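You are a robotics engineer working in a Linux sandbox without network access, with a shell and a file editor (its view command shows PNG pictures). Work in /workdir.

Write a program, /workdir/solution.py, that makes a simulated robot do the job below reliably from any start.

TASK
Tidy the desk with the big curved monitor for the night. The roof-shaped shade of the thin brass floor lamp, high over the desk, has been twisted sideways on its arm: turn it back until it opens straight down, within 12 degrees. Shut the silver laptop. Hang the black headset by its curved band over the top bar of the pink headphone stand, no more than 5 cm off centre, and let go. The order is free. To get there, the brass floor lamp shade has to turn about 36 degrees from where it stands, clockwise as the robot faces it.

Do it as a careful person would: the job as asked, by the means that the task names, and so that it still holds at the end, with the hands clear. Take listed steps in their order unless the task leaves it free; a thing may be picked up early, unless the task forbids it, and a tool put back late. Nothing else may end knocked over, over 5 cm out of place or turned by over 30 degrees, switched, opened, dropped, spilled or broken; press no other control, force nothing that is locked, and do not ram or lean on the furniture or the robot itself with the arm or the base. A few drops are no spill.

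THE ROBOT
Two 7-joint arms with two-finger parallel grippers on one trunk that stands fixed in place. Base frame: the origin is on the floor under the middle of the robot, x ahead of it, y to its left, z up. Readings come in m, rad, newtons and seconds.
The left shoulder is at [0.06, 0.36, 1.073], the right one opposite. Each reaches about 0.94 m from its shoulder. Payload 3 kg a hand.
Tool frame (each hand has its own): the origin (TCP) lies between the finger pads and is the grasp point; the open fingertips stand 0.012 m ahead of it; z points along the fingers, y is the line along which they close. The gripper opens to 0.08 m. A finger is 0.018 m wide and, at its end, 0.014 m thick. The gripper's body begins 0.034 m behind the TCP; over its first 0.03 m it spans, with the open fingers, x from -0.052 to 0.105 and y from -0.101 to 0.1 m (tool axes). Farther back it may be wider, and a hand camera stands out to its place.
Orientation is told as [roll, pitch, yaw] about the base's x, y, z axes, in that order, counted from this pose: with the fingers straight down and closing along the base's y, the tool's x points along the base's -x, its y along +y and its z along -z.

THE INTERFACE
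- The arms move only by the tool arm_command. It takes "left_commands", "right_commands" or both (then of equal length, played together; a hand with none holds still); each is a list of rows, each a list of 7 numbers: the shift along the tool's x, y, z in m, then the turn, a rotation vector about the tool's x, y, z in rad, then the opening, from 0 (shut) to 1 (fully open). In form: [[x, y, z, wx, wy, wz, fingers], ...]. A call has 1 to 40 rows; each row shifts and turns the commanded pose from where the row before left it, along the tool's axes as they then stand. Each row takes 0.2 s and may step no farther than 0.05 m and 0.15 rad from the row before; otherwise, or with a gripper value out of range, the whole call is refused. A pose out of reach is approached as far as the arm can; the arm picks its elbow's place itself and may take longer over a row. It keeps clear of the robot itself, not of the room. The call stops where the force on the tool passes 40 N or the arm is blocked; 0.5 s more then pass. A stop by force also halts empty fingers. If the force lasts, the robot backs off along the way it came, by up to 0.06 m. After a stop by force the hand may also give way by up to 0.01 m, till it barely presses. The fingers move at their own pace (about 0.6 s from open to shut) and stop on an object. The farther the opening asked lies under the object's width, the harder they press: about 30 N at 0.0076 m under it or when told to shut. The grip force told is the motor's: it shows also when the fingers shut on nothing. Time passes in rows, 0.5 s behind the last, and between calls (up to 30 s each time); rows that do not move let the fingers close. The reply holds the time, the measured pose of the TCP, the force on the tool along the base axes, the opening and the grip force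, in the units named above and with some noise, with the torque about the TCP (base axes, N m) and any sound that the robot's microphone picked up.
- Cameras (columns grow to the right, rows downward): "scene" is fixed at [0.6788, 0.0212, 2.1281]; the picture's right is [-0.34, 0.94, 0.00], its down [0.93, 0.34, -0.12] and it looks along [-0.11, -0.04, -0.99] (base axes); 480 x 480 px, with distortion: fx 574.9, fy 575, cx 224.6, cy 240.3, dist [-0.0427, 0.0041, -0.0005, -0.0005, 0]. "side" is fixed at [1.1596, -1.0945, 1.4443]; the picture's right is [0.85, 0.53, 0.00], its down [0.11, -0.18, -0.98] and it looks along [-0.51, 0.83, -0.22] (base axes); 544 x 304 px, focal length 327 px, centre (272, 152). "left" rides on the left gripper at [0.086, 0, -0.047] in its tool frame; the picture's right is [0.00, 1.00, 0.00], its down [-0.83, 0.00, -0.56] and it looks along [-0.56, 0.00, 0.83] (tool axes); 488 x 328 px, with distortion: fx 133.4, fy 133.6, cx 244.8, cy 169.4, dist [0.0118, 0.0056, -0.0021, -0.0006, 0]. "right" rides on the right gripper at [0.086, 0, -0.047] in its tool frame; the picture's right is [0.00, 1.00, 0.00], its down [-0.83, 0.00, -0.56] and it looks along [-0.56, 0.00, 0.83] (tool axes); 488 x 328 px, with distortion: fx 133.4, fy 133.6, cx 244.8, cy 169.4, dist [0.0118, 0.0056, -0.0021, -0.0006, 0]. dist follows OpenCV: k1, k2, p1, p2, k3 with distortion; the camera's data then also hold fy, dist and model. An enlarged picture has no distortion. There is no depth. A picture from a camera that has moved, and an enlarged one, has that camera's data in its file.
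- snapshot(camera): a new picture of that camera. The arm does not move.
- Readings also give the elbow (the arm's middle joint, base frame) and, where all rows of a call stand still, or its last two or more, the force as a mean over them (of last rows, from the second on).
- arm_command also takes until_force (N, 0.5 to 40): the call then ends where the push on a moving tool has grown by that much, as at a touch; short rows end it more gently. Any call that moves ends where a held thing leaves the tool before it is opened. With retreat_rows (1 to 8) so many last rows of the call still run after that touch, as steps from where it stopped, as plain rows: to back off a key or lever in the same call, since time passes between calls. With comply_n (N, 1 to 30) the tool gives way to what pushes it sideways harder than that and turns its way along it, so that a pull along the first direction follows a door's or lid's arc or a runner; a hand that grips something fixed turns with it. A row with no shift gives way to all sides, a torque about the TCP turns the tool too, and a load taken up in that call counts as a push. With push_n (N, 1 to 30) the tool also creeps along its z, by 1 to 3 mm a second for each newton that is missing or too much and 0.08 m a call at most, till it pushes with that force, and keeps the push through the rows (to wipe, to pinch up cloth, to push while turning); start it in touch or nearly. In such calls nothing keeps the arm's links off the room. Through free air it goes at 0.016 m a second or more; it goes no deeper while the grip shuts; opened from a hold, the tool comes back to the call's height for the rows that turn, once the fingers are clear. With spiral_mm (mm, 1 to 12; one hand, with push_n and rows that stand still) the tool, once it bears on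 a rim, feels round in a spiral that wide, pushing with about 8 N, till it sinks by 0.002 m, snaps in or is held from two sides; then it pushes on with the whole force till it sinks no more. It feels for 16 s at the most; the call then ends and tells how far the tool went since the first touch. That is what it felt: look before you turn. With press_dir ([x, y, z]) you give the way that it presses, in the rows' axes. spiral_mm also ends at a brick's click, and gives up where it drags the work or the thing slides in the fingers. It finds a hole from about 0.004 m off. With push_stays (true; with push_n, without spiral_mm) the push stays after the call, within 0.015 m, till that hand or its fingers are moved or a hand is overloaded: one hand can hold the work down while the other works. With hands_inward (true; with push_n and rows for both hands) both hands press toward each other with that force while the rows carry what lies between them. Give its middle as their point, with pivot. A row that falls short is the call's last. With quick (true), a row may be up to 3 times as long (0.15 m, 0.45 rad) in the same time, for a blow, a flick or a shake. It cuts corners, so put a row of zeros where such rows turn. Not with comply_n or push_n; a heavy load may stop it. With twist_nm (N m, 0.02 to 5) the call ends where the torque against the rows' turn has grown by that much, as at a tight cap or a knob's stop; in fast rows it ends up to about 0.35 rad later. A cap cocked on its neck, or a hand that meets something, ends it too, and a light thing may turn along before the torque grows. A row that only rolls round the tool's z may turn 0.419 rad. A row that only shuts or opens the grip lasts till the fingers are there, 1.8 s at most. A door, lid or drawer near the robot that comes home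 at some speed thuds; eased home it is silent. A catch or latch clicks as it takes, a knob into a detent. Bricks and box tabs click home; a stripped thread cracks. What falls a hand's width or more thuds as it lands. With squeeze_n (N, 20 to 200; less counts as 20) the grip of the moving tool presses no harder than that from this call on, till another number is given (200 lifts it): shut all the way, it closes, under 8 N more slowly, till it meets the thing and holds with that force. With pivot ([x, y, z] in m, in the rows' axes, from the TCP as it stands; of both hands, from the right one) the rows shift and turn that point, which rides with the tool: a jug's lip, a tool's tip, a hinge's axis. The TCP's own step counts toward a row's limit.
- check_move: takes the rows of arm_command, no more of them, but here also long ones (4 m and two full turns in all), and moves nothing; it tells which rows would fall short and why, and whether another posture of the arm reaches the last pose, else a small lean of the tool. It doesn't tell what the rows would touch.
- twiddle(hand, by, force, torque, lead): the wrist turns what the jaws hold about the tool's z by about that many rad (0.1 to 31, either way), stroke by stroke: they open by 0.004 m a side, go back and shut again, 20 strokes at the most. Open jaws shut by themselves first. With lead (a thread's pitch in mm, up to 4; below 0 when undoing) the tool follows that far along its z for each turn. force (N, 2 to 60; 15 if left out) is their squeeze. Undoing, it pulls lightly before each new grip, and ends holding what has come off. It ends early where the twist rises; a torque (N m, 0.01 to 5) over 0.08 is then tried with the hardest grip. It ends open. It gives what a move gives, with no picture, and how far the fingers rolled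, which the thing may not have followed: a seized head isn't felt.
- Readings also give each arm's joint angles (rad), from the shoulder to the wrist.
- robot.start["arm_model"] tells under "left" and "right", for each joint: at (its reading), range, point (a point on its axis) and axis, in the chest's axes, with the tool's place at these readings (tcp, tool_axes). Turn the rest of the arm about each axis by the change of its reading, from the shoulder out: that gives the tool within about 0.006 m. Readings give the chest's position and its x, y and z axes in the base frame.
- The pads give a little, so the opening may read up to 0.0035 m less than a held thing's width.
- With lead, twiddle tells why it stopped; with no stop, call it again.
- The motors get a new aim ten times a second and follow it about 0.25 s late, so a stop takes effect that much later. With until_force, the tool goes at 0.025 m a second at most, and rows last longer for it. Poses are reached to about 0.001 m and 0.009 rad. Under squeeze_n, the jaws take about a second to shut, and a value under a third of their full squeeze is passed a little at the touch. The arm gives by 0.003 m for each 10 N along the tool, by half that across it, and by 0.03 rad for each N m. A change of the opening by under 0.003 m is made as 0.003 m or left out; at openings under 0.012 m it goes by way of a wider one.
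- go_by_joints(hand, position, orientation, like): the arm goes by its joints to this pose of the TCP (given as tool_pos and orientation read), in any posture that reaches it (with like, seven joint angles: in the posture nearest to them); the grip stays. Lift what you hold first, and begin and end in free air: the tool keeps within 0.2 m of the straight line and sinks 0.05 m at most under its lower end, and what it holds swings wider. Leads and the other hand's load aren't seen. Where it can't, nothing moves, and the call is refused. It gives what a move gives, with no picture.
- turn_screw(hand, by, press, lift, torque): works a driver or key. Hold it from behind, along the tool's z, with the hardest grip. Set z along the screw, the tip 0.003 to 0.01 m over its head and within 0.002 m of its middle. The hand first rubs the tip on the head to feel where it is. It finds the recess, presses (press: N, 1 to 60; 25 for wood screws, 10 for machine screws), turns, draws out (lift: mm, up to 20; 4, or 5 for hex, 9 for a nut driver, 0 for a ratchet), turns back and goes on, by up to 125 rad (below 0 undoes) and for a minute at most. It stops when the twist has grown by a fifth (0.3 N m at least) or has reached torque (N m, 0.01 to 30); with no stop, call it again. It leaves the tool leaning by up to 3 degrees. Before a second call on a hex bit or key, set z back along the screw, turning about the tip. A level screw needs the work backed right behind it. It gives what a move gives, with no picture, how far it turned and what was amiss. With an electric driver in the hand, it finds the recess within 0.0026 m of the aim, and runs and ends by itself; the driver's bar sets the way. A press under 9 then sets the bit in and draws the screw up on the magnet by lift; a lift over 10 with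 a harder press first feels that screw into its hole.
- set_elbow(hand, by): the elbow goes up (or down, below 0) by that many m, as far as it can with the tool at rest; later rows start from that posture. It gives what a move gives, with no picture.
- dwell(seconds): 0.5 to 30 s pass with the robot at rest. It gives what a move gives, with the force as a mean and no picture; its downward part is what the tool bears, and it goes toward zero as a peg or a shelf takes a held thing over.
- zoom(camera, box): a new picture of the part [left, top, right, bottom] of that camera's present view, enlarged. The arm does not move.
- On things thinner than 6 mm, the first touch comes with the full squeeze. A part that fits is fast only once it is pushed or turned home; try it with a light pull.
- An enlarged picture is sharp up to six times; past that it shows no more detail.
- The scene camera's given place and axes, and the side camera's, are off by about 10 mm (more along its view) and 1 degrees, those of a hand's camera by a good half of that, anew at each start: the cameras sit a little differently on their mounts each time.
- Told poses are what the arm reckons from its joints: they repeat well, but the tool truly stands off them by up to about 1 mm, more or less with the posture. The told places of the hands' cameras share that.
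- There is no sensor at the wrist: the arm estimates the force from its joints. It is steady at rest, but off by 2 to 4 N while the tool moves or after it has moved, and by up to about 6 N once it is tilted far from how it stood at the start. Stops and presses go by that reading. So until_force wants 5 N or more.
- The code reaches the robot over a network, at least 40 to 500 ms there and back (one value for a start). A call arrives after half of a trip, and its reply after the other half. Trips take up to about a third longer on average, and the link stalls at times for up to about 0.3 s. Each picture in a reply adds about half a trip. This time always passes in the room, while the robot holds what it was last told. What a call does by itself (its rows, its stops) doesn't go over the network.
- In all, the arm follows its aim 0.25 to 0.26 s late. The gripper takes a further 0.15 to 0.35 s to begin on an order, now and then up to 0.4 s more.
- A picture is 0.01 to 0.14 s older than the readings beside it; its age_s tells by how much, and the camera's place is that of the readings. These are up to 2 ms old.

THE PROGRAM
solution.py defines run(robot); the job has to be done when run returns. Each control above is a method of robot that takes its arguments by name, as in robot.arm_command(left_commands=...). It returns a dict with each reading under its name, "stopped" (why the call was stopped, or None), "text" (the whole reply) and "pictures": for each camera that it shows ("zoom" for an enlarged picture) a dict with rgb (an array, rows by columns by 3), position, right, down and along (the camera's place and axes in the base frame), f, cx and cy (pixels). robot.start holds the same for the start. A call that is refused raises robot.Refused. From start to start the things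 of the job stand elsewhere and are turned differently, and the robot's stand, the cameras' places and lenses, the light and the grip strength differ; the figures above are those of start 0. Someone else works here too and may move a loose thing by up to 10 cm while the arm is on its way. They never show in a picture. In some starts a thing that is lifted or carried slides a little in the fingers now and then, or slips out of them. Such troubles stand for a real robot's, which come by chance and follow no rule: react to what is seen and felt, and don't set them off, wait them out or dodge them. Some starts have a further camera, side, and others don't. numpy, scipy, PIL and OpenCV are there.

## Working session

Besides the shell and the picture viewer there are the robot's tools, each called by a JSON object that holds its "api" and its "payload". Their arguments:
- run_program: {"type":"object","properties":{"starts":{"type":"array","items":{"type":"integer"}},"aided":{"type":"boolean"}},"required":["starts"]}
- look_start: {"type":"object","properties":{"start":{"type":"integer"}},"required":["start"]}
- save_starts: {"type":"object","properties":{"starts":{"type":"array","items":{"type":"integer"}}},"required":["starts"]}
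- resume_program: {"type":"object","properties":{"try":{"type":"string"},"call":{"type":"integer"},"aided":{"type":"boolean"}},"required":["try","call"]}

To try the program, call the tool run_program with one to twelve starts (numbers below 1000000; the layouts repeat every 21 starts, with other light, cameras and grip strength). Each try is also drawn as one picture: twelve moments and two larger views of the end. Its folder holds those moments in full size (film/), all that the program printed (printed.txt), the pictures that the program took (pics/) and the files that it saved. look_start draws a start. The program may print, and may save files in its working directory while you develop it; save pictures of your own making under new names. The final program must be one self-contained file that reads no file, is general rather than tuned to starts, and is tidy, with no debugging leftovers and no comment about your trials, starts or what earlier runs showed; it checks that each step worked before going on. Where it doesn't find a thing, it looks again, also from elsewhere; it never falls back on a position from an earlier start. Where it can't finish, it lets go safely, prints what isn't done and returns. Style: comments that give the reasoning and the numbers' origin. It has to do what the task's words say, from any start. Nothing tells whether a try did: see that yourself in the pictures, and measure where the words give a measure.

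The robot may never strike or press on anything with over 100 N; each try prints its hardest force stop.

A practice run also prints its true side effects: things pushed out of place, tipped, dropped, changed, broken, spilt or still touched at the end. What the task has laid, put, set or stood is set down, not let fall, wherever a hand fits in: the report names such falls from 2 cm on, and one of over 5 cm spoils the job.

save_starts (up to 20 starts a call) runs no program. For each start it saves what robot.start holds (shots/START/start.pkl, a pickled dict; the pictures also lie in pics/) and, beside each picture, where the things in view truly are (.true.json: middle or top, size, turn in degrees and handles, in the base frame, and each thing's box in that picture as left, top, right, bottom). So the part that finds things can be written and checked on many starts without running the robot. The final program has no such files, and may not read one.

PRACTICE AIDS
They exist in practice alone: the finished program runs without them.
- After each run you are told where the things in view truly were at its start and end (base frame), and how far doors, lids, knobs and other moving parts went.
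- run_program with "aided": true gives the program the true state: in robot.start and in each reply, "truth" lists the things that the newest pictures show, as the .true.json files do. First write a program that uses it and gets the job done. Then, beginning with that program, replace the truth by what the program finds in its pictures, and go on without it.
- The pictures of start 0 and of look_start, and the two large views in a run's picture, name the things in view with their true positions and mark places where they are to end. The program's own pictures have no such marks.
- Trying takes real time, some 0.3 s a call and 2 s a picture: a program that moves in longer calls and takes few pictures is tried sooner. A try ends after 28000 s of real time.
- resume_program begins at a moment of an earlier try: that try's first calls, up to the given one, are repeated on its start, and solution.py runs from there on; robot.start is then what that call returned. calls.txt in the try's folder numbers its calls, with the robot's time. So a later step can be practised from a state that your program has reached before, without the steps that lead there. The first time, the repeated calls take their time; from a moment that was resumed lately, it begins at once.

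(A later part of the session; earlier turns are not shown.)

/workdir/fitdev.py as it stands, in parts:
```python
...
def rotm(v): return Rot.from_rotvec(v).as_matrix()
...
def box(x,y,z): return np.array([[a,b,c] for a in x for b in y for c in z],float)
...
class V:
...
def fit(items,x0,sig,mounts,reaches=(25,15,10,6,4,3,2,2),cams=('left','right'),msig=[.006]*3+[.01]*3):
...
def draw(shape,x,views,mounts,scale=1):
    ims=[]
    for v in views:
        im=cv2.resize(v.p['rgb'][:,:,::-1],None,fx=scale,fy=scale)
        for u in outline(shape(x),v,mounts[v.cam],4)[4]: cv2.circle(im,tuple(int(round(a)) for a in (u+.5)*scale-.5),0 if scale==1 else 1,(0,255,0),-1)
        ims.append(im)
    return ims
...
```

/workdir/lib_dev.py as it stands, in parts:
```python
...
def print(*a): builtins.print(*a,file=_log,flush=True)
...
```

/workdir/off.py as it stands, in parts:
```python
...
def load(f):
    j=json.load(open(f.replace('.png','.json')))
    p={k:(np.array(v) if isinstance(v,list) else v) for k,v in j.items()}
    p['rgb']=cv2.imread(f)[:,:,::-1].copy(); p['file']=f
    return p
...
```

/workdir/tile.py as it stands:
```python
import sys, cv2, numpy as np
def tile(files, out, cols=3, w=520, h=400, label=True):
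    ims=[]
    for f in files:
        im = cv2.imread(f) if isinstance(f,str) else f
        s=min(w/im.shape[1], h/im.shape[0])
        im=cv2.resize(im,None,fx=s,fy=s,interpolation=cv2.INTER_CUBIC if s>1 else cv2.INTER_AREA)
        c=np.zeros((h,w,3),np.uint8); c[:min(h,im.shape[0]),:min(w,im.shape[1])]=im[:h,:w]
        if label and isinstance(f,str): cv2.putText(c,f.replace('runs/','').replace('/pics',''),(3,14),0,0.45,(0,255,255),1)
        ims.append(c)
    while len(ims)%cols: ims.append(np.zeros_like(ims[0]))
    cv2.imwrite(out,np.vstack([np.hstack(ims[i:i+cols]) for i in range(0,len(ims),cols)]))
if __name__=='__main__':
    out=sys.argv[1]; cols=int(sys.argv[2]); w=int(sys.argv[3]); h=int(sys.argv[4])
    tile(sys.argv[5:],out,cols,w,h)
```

View /workdir/view/a.png

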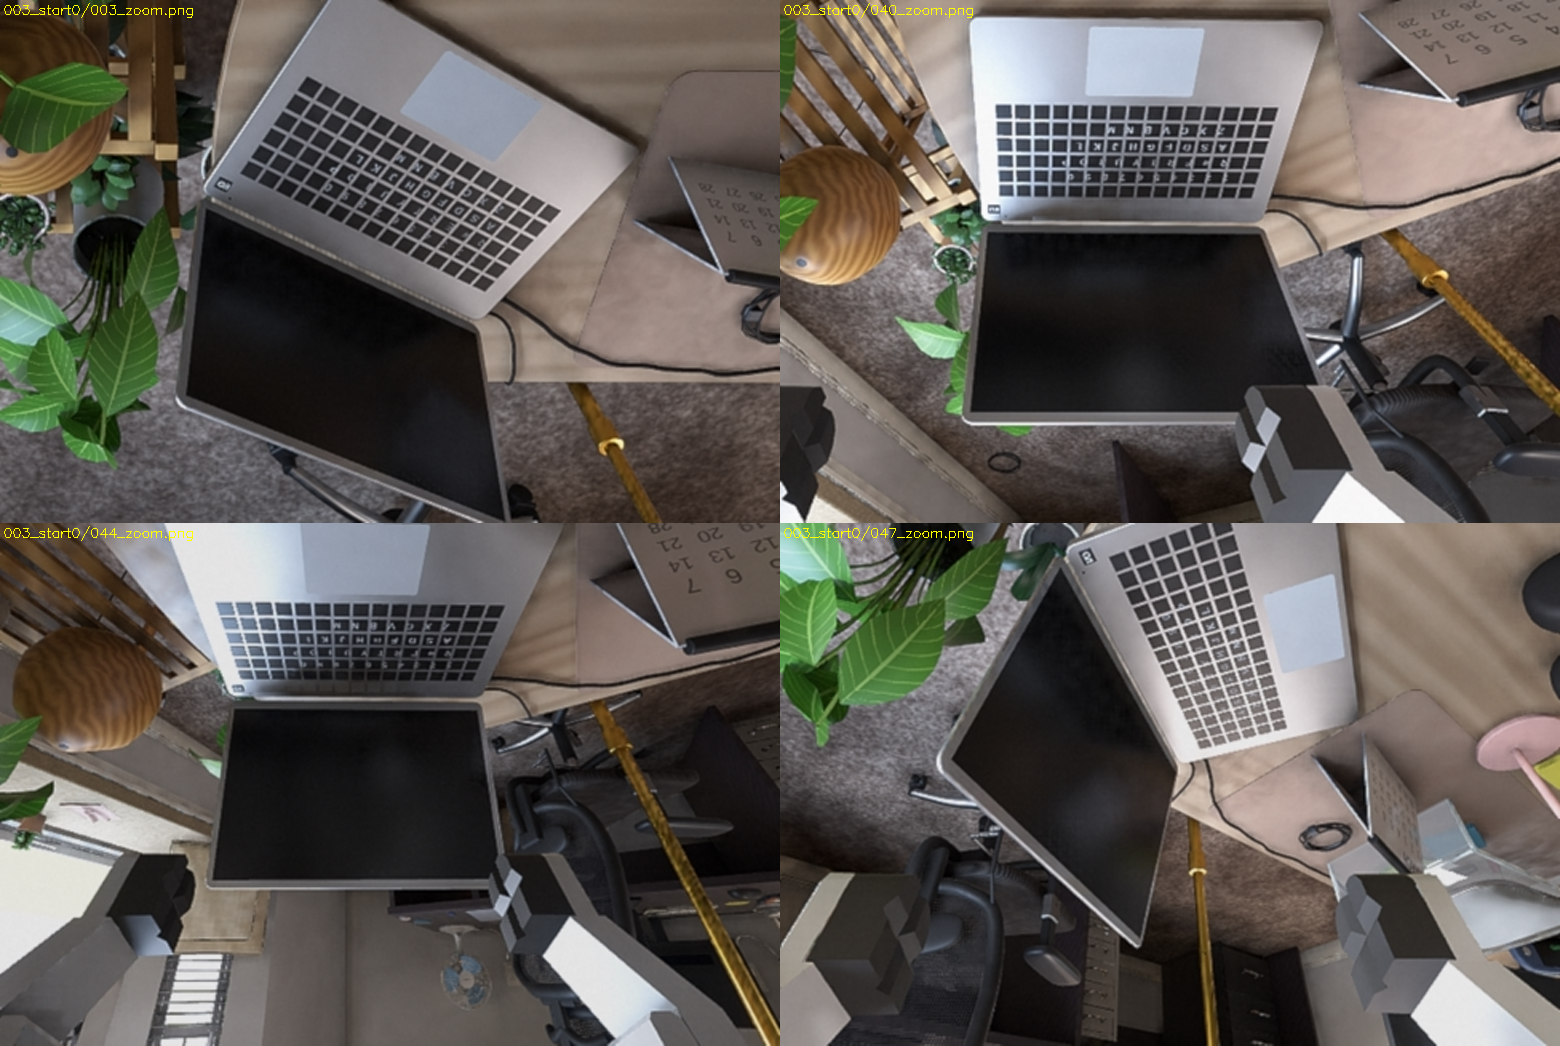

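```bash
cd /workdir; P=runs/007_start2/pics; python3 tile.py view/a.png 3 560 376 $P/004_left.png $P/006_left.png $P/011_left.png $P/013_left.png $P/016_left.png $P/023_left.png runs/003_start0/pics/050_right.png runs/003_start0/pics/054_right.png $P/029_right.png; python3 - <<'E'
import pickle,numpy as np
for i in range(20):
    s=pickle.load(open(f'/workdir/shots/{i}/start.pkl','rb'))
    p=s['pictures']
    print(i,s['left_tool_pos'],s['right_tool_pos'],s['left_orientation'],[(k,p[k]['rgb'].shape[:2],round(p[k]['f'],1),round(p[k]['cx'],1),round(p[k]['cy'],1)) for k in ('left','right')], 'side' in p, s['chest position'])
print(s.keys()); print(p['left'].keys())
E
```

```text
0 [0.3129, 0.1226, 1.4809] [0.2975, -0.156, 1.4809] [0.0, 0.0, 0.0] [('left', (328, 488), 133.4, 244.8, 169.4), ('right', (328, 488), 133.4, 244.8, 169.4)] True [-0.0, -0.0, 1.0728]
1 [0.3164, 0.115, 1.4812] [0.2828, -0.181, 1.4814] [0.0, 0.0, 0.002] [('left', (328, 488), 133.4, 244.8, 169.4), ('right', (328, 488), 133.4, 244.8, 169.4)] True [-0.0001, 0.0001, 1.0731]
2 [0.312, 0.1249, 1.4812] [0.2925, -0.1656, 1.481] [0.0, -0.002, -0.002] [('left', (328, 488), 133.4, 244.8, 169.4), ('right', (328, 488), 133.4, 244.8, 169.4)] True [0.0, 0.0001, 1.073]
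3 [0.3291, 0.0658, 1.4816] [0.2921, -0.1656, 1.4813] [0.0, 0.0, 0.0] [('left', (328, 488), 133.4, 244.8, 169.4), ('right', (328, 488), 133.4, 244.8, 169.4)] True [0.0001, -0.0002, 1.0731]
4 [0.3312, 0.0554, 1.4809] [0.3, -0.1514, 1.481] [0.0, 0.0, 0.0] [('left', (328, 488), 133.4, 244.8, 169.4), ('right', (328, 488), 133.4, 244.8, 169.4)] True [0.0, 0.0001, 1.073]
5 [0.3035, 0.1441, 1.5043] [0.3027, -0.1449, 1.481] [0.0, 0.0, 0.0] [('left', (328, 488), 133.4, 244.8, 169.4), ('right', (328, 488), 133.4, 244.8, 169.4)] True [-0.0001, -0.0, 1.073]
6 [0.316, 0.1131, 1.481] [0.3021, -0.1469, 1.5069] [0.0, 0.0, -0.002] [('left', (328, 488), 133.4, 244.8, 169.4), ('right', (328, 488), 133.4, 244.8, 169.4)] True [-0.0003, 0.0, 1.0729]
7 [0.3291, 0.0685, 1.4812] [0.3104, -0.2687, 1.4813] [0.0, 0.0, 0.0] [('left', (328, 488), 133.4, 244.8, 169.4), ('right', (328, 488), 133.4, 244.8, 169.4)] True [0.0, 0.0, 1.0731]
8 [0.3349, 0.0246, 1.4809] [0.3115, -0.2677, 1.5163] [0.0, 0.0, 0.0] [('left', (328, 488), 133.4, 244.8, 169.4), ('right', (328, 488), 133.4, 244.8, 169.4)] True [-0.0001, -0.0001, 1.0729]
9 [0.3307, 0.0613, 1.4804] [0.2917, -0.1679, 1.4817] [0.002, 0.002, 0.0] [('left', (328, 488), 133.4, 244.8, 169.4), ('right', (328, 488), 133.4, 244.8, 169.4)] True [0.0, -0.0, 1.0729]
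10 [0.3294, 0.0656, 1.481] [0.3215, -0.255, 1.4805] [0.0, 0.0, 0.0] [('left', (328, 488), 133.4, 244.8, 169.4), ('right', (328, 488), 133.4, 244.8, 169.4)] True [-0.0002, -0.0002, 1.0729]
11 [0.3174, 0.1101, 1.4811] [0.2806, -0.1845, 1.4811] [0.0, 0.0, 0.0] [('left', (328, 488), 133.4, 244.8, 169.4), ('right', (328, 488), 133.4, 244.8, 169.4)] True [0.0, -0.0001, 1.0728]
12 [0.324, 0.086, 1.4812] [0.3121, -0.2668, 1.4814] [-0.001, -0.002, 0.002] [('left', (328, 488), 133.4, 244.8, 169.4), ('right', (328, 488), 133.4, 244.8, 169.4)] True [-0.0001, -0.0001, 1.073]
13 [0.3266, 0.0765, 1.4815] [0.2914, -0.1683, 1.4814] [0.0, 0.0, -0.002] [('left', (328, 488), 133.4, 244.8, 169.4), ('right', (328, 488), 133.4, 244.8, 169.4)] True [-0.0001, -0.0001, 1.0729]
14 [0.2974, 0.1542, 1.4809] [0.3016, -0.1483, 1.4809] [0.002, 0.0, -0.002] [('left', (328, 488), 133.4, 244.8, 169.4), ('right', (328, 488), 133.4, 244.8, 169.4)] True [0.0, 0.0, 1.073]
15 [0.3284, 0.0713, 1.4808] [0.3042, -0.1437, 1.481] [0.0, 0.0, 0.0] [('left', (328, 488), 133.4, 244.8, 169.4), ('right', (328, 488), 133.4, 244.8, 169.4)] True [0.0, 0.0001, 1.073]
16 [0.3214, 0.0968, 1.4811] [0.3072, -0.1351, 1.4817] [0.0, 0.0, -0.002] [('left', (328, 488), 133.4, 244.8, 169.4), ('right', (328, 488), 133.4, 244.8, 169.4)] True [-0.0002, 0.0, 1.073]
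17 [0.3194, 0.1045, 1.4809] [0.2879, -0.1728, 1.4812] [0.0, 0.0, 0.0] [('left', (328, 488), 133.4, 244.8, 169.4), ('right', (328, 488), 133.4, 244.8, 169.4)] True [0.0001, -0.0001, 1.0729]
18 [0.3169, 0.1118, 1.4808] [0.2794, -0.1862, 1.4812] [0.0, 0.0, -0.002] [('left', (328, 488), 133.4, 244.8, 169.4), ('right', (328, 488), 133.4, 244.8, 169.4)] True [0.0, 0.0001, 1.0731]
19 [0.3231, 0.0914, 1.4815] [0.2855, -0.1782, 1.4813] [0.0, -0.002, 0.0] [('left', (328, 488), 133.4, 244.8, 169.4), ('right', (328, 488), 133.4, 244.8, 169.4)] True [0.0002, -0.0, 1.073]
dict_keys(['stopped', 'text', 'time', 'left_tool_pos', 'left_orientation', 'left_contact_force', 'left_moment', 'left_finger_gap', 'left_grasp_force', 'left_joint angles', 'left_elbow', 'right_tool_pos', 'right_orientation', 'right_contact_force', 'right_moment', 'right_finger_gap', 'right_grasp_force', 'right_joint angles', 'right_elbow', 'chest position', 'chest axes', 'pictures', 'arm_model'])
dict_keys(['position', 'right', 'down', 'along', 'f', 'cx', 'cy', 'fy', 'dist', 'model', 'age_s', 'rgb'])
```

View /workdir/view/a.png

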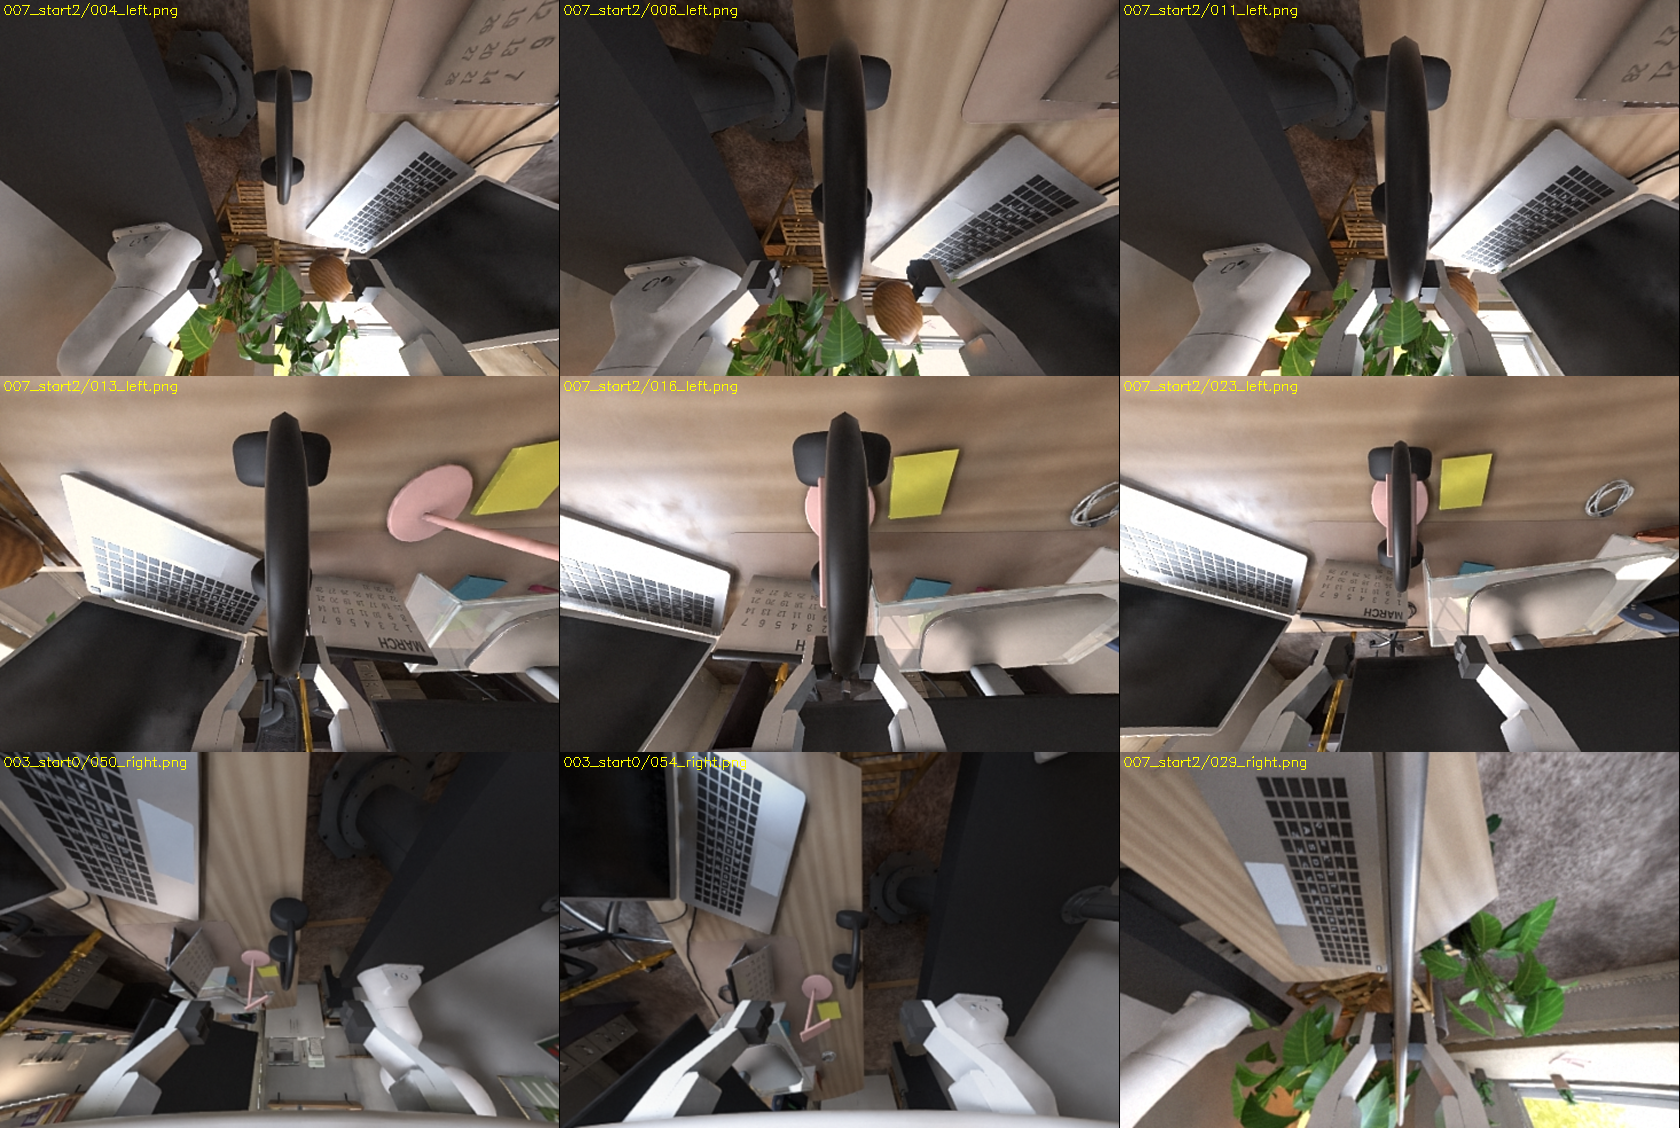

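```bash
cd /workdir; python3 - <<'E'
import pickle,numpy as np,json,glob
np.set_printoptions(precision=3,suppress=True)
for i in range(20):
    T={}
    for f in glob.glob(f'shots/{i}/pics/*.true.json'):
        for t in json.load(open(f))['things']: T[t['name']]=t
    s=np.array(T['headphone stand']['centre']); h=np.array(T['headset']['centre'])
    print(i,s,(h-s)[:2],T['headset']['yaw'],np.array(T['brass floor lamp shade']['pivot'])-s, T['brass floor lamp shade']['now'], np.array(T['silver laptop lid']['pivot'])-s,T['silver laptop lid']['now'])
s=pickle.load(open('shots/0/start.pkl','rb'))
m=s['arm_model']['left']
print(m if not isinstance(m,dict) else json.dumps(m,default=lambda a:np.round(a,3).tolist())[:2500])
E
```

```text
0 [0.528 0.22  0.812] [-0.111 -0.172] -9.0 [ 0.274 -0.16   0.498] -36.0 [ 0.231 -0.448 -0.076] 104.1
1 [0.478 0.17  0.812] [-0.071 -0.143] 90.0 [ 0.274 -0.16   0.498] -36.0 [ 0.231 -0.448 -0.076] 104.1
2 [0.478 0.17  0.812] [-0.108 -0.216] 0.0 [ 0.274 -0.16   0.498] -36.0 [ 0.231 -0.448 -0.076] 104.1
3 [0.428 0.12  0.812] [-0.111 -0.174] 175.0 [ 0.274 -0.16   0.498] -36.0 [ 0.231 -0.448 -0.076] 104.1
4 [0.528 0.12  0.812] [-0.078 -0.135] -86.0 [ 0.274 -0.16   0.498] -36.0 [ 0.231 -0.448 -0.076] 104.1
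5 [0.528 0.22  0.812] [-0.068 -0.128] -94.0 [ 0.274 -0.16   0.498] -36.0 [ 0.231 -0.448 -0.076] 104.1
6 [0.478 0.17  0.812] [-0.083 -0.122] 89.0 [ 0.274 -0.16   0.498] -36.0 [ 0.231 -0.448 -0.076] 104.1
7 [0.428 0.07  0.812] [-0.073 -0.121] 84.0 [ 0.274 -0.16   0.498] -36.0 [ 0.231 -0.448 -0.076] 104.1
8 [0.478 0.07  0.812] [-0.119 -0.248] 178.0 [ 0.274 -0.16   0.498] -36.0 [ 0.231 -0.448 -0.076] 104.1
9 [0.478 0.12  0.812] [-0.063 -0.121] 93.0 [ 0.274 -0.16   0.498] -36.0 [ 0.231 -0.448 -0.076] 104.1
10 [0.428 0.12  0.812] [-0.116 -0.176] -5.0 [ 0.274 -0.16   0.498] -36.0 [ 0.231 -0.448 -0.076] 104.1
11 [0.478 0.17  0.812] [-0.089 -0.118] 97.0 [ 0.274 -0.16   0.498] -36.0 [ 0.231 -0.448 -0.076] 104.1
12 [0.428 0.12  0.812] [-0.115 -0.266] -1.0 [ 0.274 -0.16   0.498] -36.0 [ 0.231 -0.448 -0.076] 104.1
13 [0.428 0.12  0.812] [-0.111 -0.221] -177.0 [ 0.274 -0.16   0.498] -36.0 [ 0.231 -0.448 -0.076] 104.1
14 [0.528 0.22  0.812] [-0.104 -0.157] -4.0 [ 0.274 -0.16   0.498] -36.0 [ 0.231 -0.448 -0.076] 104.1
15 [0.528 0.17  0.812] [-0.028 -0.18 ] -180.0 [ 0.274 -0.16   0.498] -36.0 [ 0.231 -0.448 -0.076] 104.1
16 [0.478 0.17  0.812] [-0.028 -0.18 ] 180.0 [ 0.274 -0.16   0.498] -36.0 [ 0.231 -0.448 -0.076] 104.1
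17 [0.528 0.17  0.812] [-0.028 -0.18 ] 180.0 [ 0.274 -0.16   0.498] -36.0 [ 0.231 -0.448 -0.076] 104.1
18 [0.478 0.17  0.812] [-0.028 -0.18 ] 180.0 [ 0.274 -0.16   0.498] -36.0 [ 0.231 -0.448 -0.076] 104.1
19 [0.478 0.17  0.812] [-0.028 -0.18 ] 180.0 [ 0.274 -0.16   0.498] -36.0 [ 0.231 -0.448 -0.076] 104.1
{"at": [0.50423, -0.28431, 0.16581, 1.23499, 0.05655, 2.18672, 0.69569], "range": [[-2.86234, 2.86234], [-1.72788, 1.72788], [-2.86234, 2.86234], [0.10472, 3.03687], [-2.86234, 2.86234], [-0.57596, 3.12414], [-3.64774, 2.07694]], "point": [[0.06, 0.36, 0.0], [0.06, 0.36, 0.0], [-0.0176, 0.4028, 0.3033], [0.0442, 0.3532, 0.3261], [0.2453, 0.179, 0.6151], [0.2453, 0.179, 0.6151], [0.3128, 0.1227, 0.5081]], "axis": [[0.0, 0.0, -1.0], [0.4831, 0.8756, 0.0], [0.2456, -0.1355, -0.9599], [0.6151, 0.7871, 0.0463], [-0.6265, 0.5236, -0.5774], [0.6412, 0.7674, 0.0002], [0.0002, -0.0004, 1.0]], "slides": [false, false, false, false, false, false, false], "tcp": [0.3128, 0.1227, 0.4081], "tool_axes": [[-1.0, 0.0003, 0.0002], [0.0003, 1.0, 0.0004], [-0.0002, 0.0004, -1.0]]}
```

View /workdir/runs/007_start2/film.png

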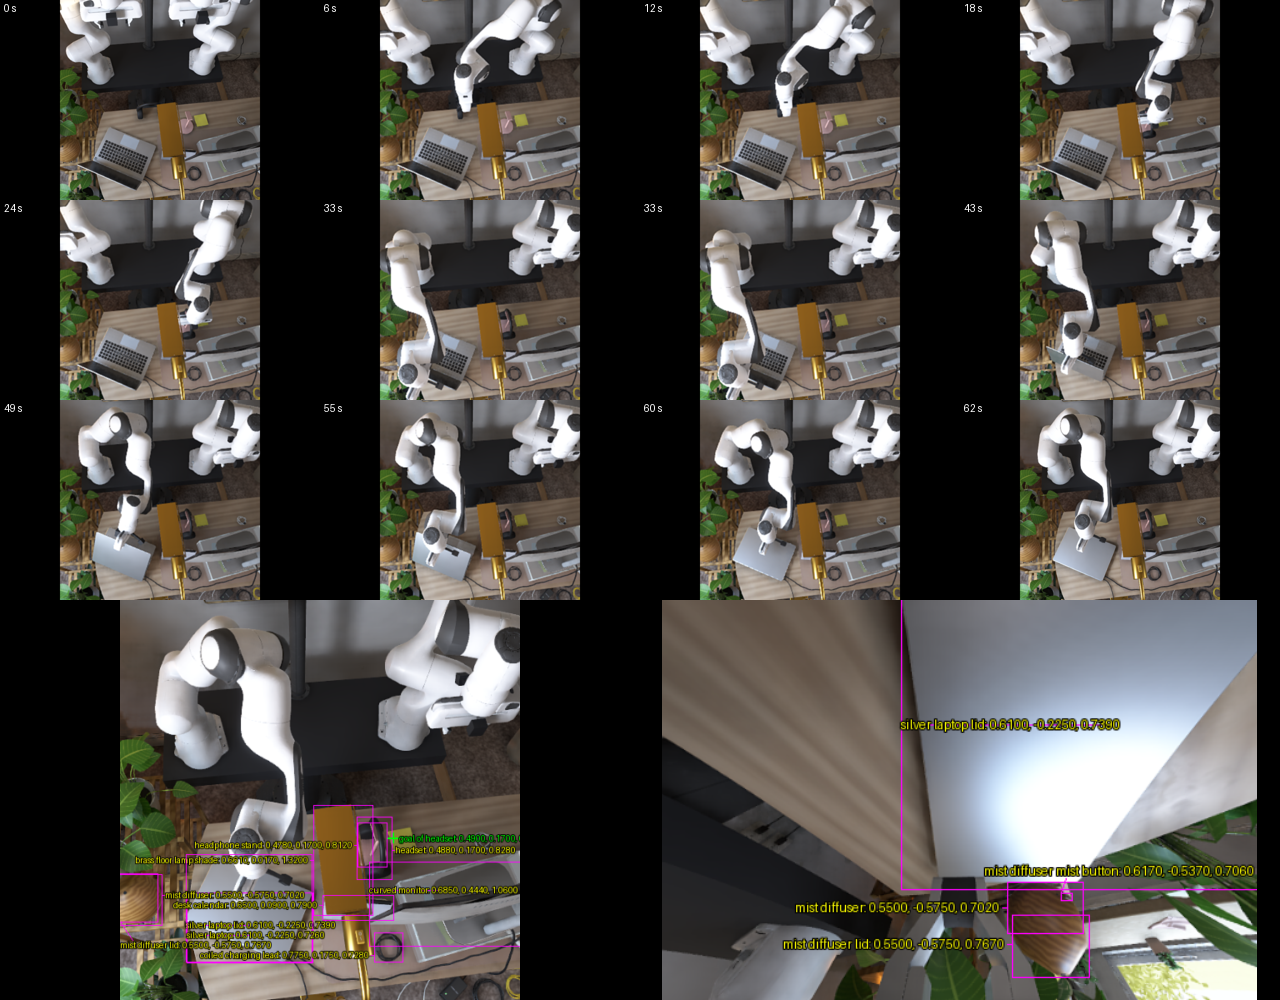

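```bash
cd /workdir; cat > m2.py <<'E'
from fitdev import *
import pickle
np.set_printoptions(precision=4,suppress=True,linewidth=200)
f=lambda i:'runs/003_start0/pics/%03d_zoom.png'%i
dk=lambda r,g,b:-np.clip((r+g+b)/3,3.0,5.3)
vs=[V(f(i),'right',dk) for i in (3,40,44,47)]
def lap(x):
    px,py,pz,yaw,ang,sw,s0,s1,sn,kw,k0,k1,kz=x
    d=np.array([-np.cos(ang),0,np.sin(ang)]); n=np.array([np.sin(ang),0,np.cos(ang)])
    parts=[np.array([d*s+n*sn+[0,y,0] for s in(s0,s1) for y in(-sw,sw)]), box([-k0,-k1],[-kw,kw],[kz])]
    return [p@rotm([0,0,yaw]).T+[px,py,pz] for p in parts]
x=np.array([.759,-.228,.736,np.radians(-28),np.radians(104.1),.155,.01,.214,0,.143,.03,.125,-.003])
sig=np.array([.0005,.0005,.0005,.01,.002]+[.01]*3+[.003]+[.01]*3+[.002])
mounts={'left':np.zeros(6),'right':np.zeros(6)}
x=fit([(lap,vs,.15,0)],x,sig,mounts,reaches=(12,10,8,6,4,4,3,3,2,2))
print('px,py,pz,yaw,ang,sw,s0,s1,sn,kw,k0,k1,kz',x,np.degrees(x[3:5]),mounts['right'],pickle.load(open('m1.pkl','rb')))
tile(draw(lap,x,vs,mounts,2),'view/a.png',2,780,523)
E
python3 m2.py
```

```text
12 990 0.25 | 10 973 0.13 | 8 958 0.02 | 6 955 0.03 | 4 944 0.01 | 4 945 0.01 | 3 943 0.01 | 3 944 0.01 | 2 940 0.01 | 2 942 0.0 | 
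px,py,pz,yaw,ang,sw,s0,s1,sn,kw,k0,k1,kz [ 0.759  -0.228   0.736  -0.4895  1.8171  0.1546  0.0151  0.2139  0.0011  0.1404  0.0336  0.1216 -0.0027] [-28.0435 104.111 ] [ 0.0005 -0.0005  0.0009 -0.0035  0.0155 -0.007 ] (array([ 0.5291,  0.2197,  0.721 ,  0.0023, -0.0208,  0.052 ,  0.0093,  0.0066,  0.0016, -0.0137,  0.1614,  0.4888,  0.0376,  0.014 ,  0.0036,  0.7971,  0.0592,  1.3101, -0.004 , -0.6295,  0.1908,
        0.0025,  0.0361,  0.0543, -0.0105,  0.0234,  0.0764,  0.0007,  0.4159,  0.0473,  0.7199, -0.1648,  0.0029,  0.0419,  0.0651,  0.0169,  0.0097,  0.077 ,  0.0813,  0.0955,  0.0075]), {'left': array([-0.0015,  0.0004,  0.0054, -0.004 ,  0.0041, -0.0074]), 'right': array([ 0.0011, -0.0003,  0.0015, -0.0016,  0.0178, -0.0072])})
```

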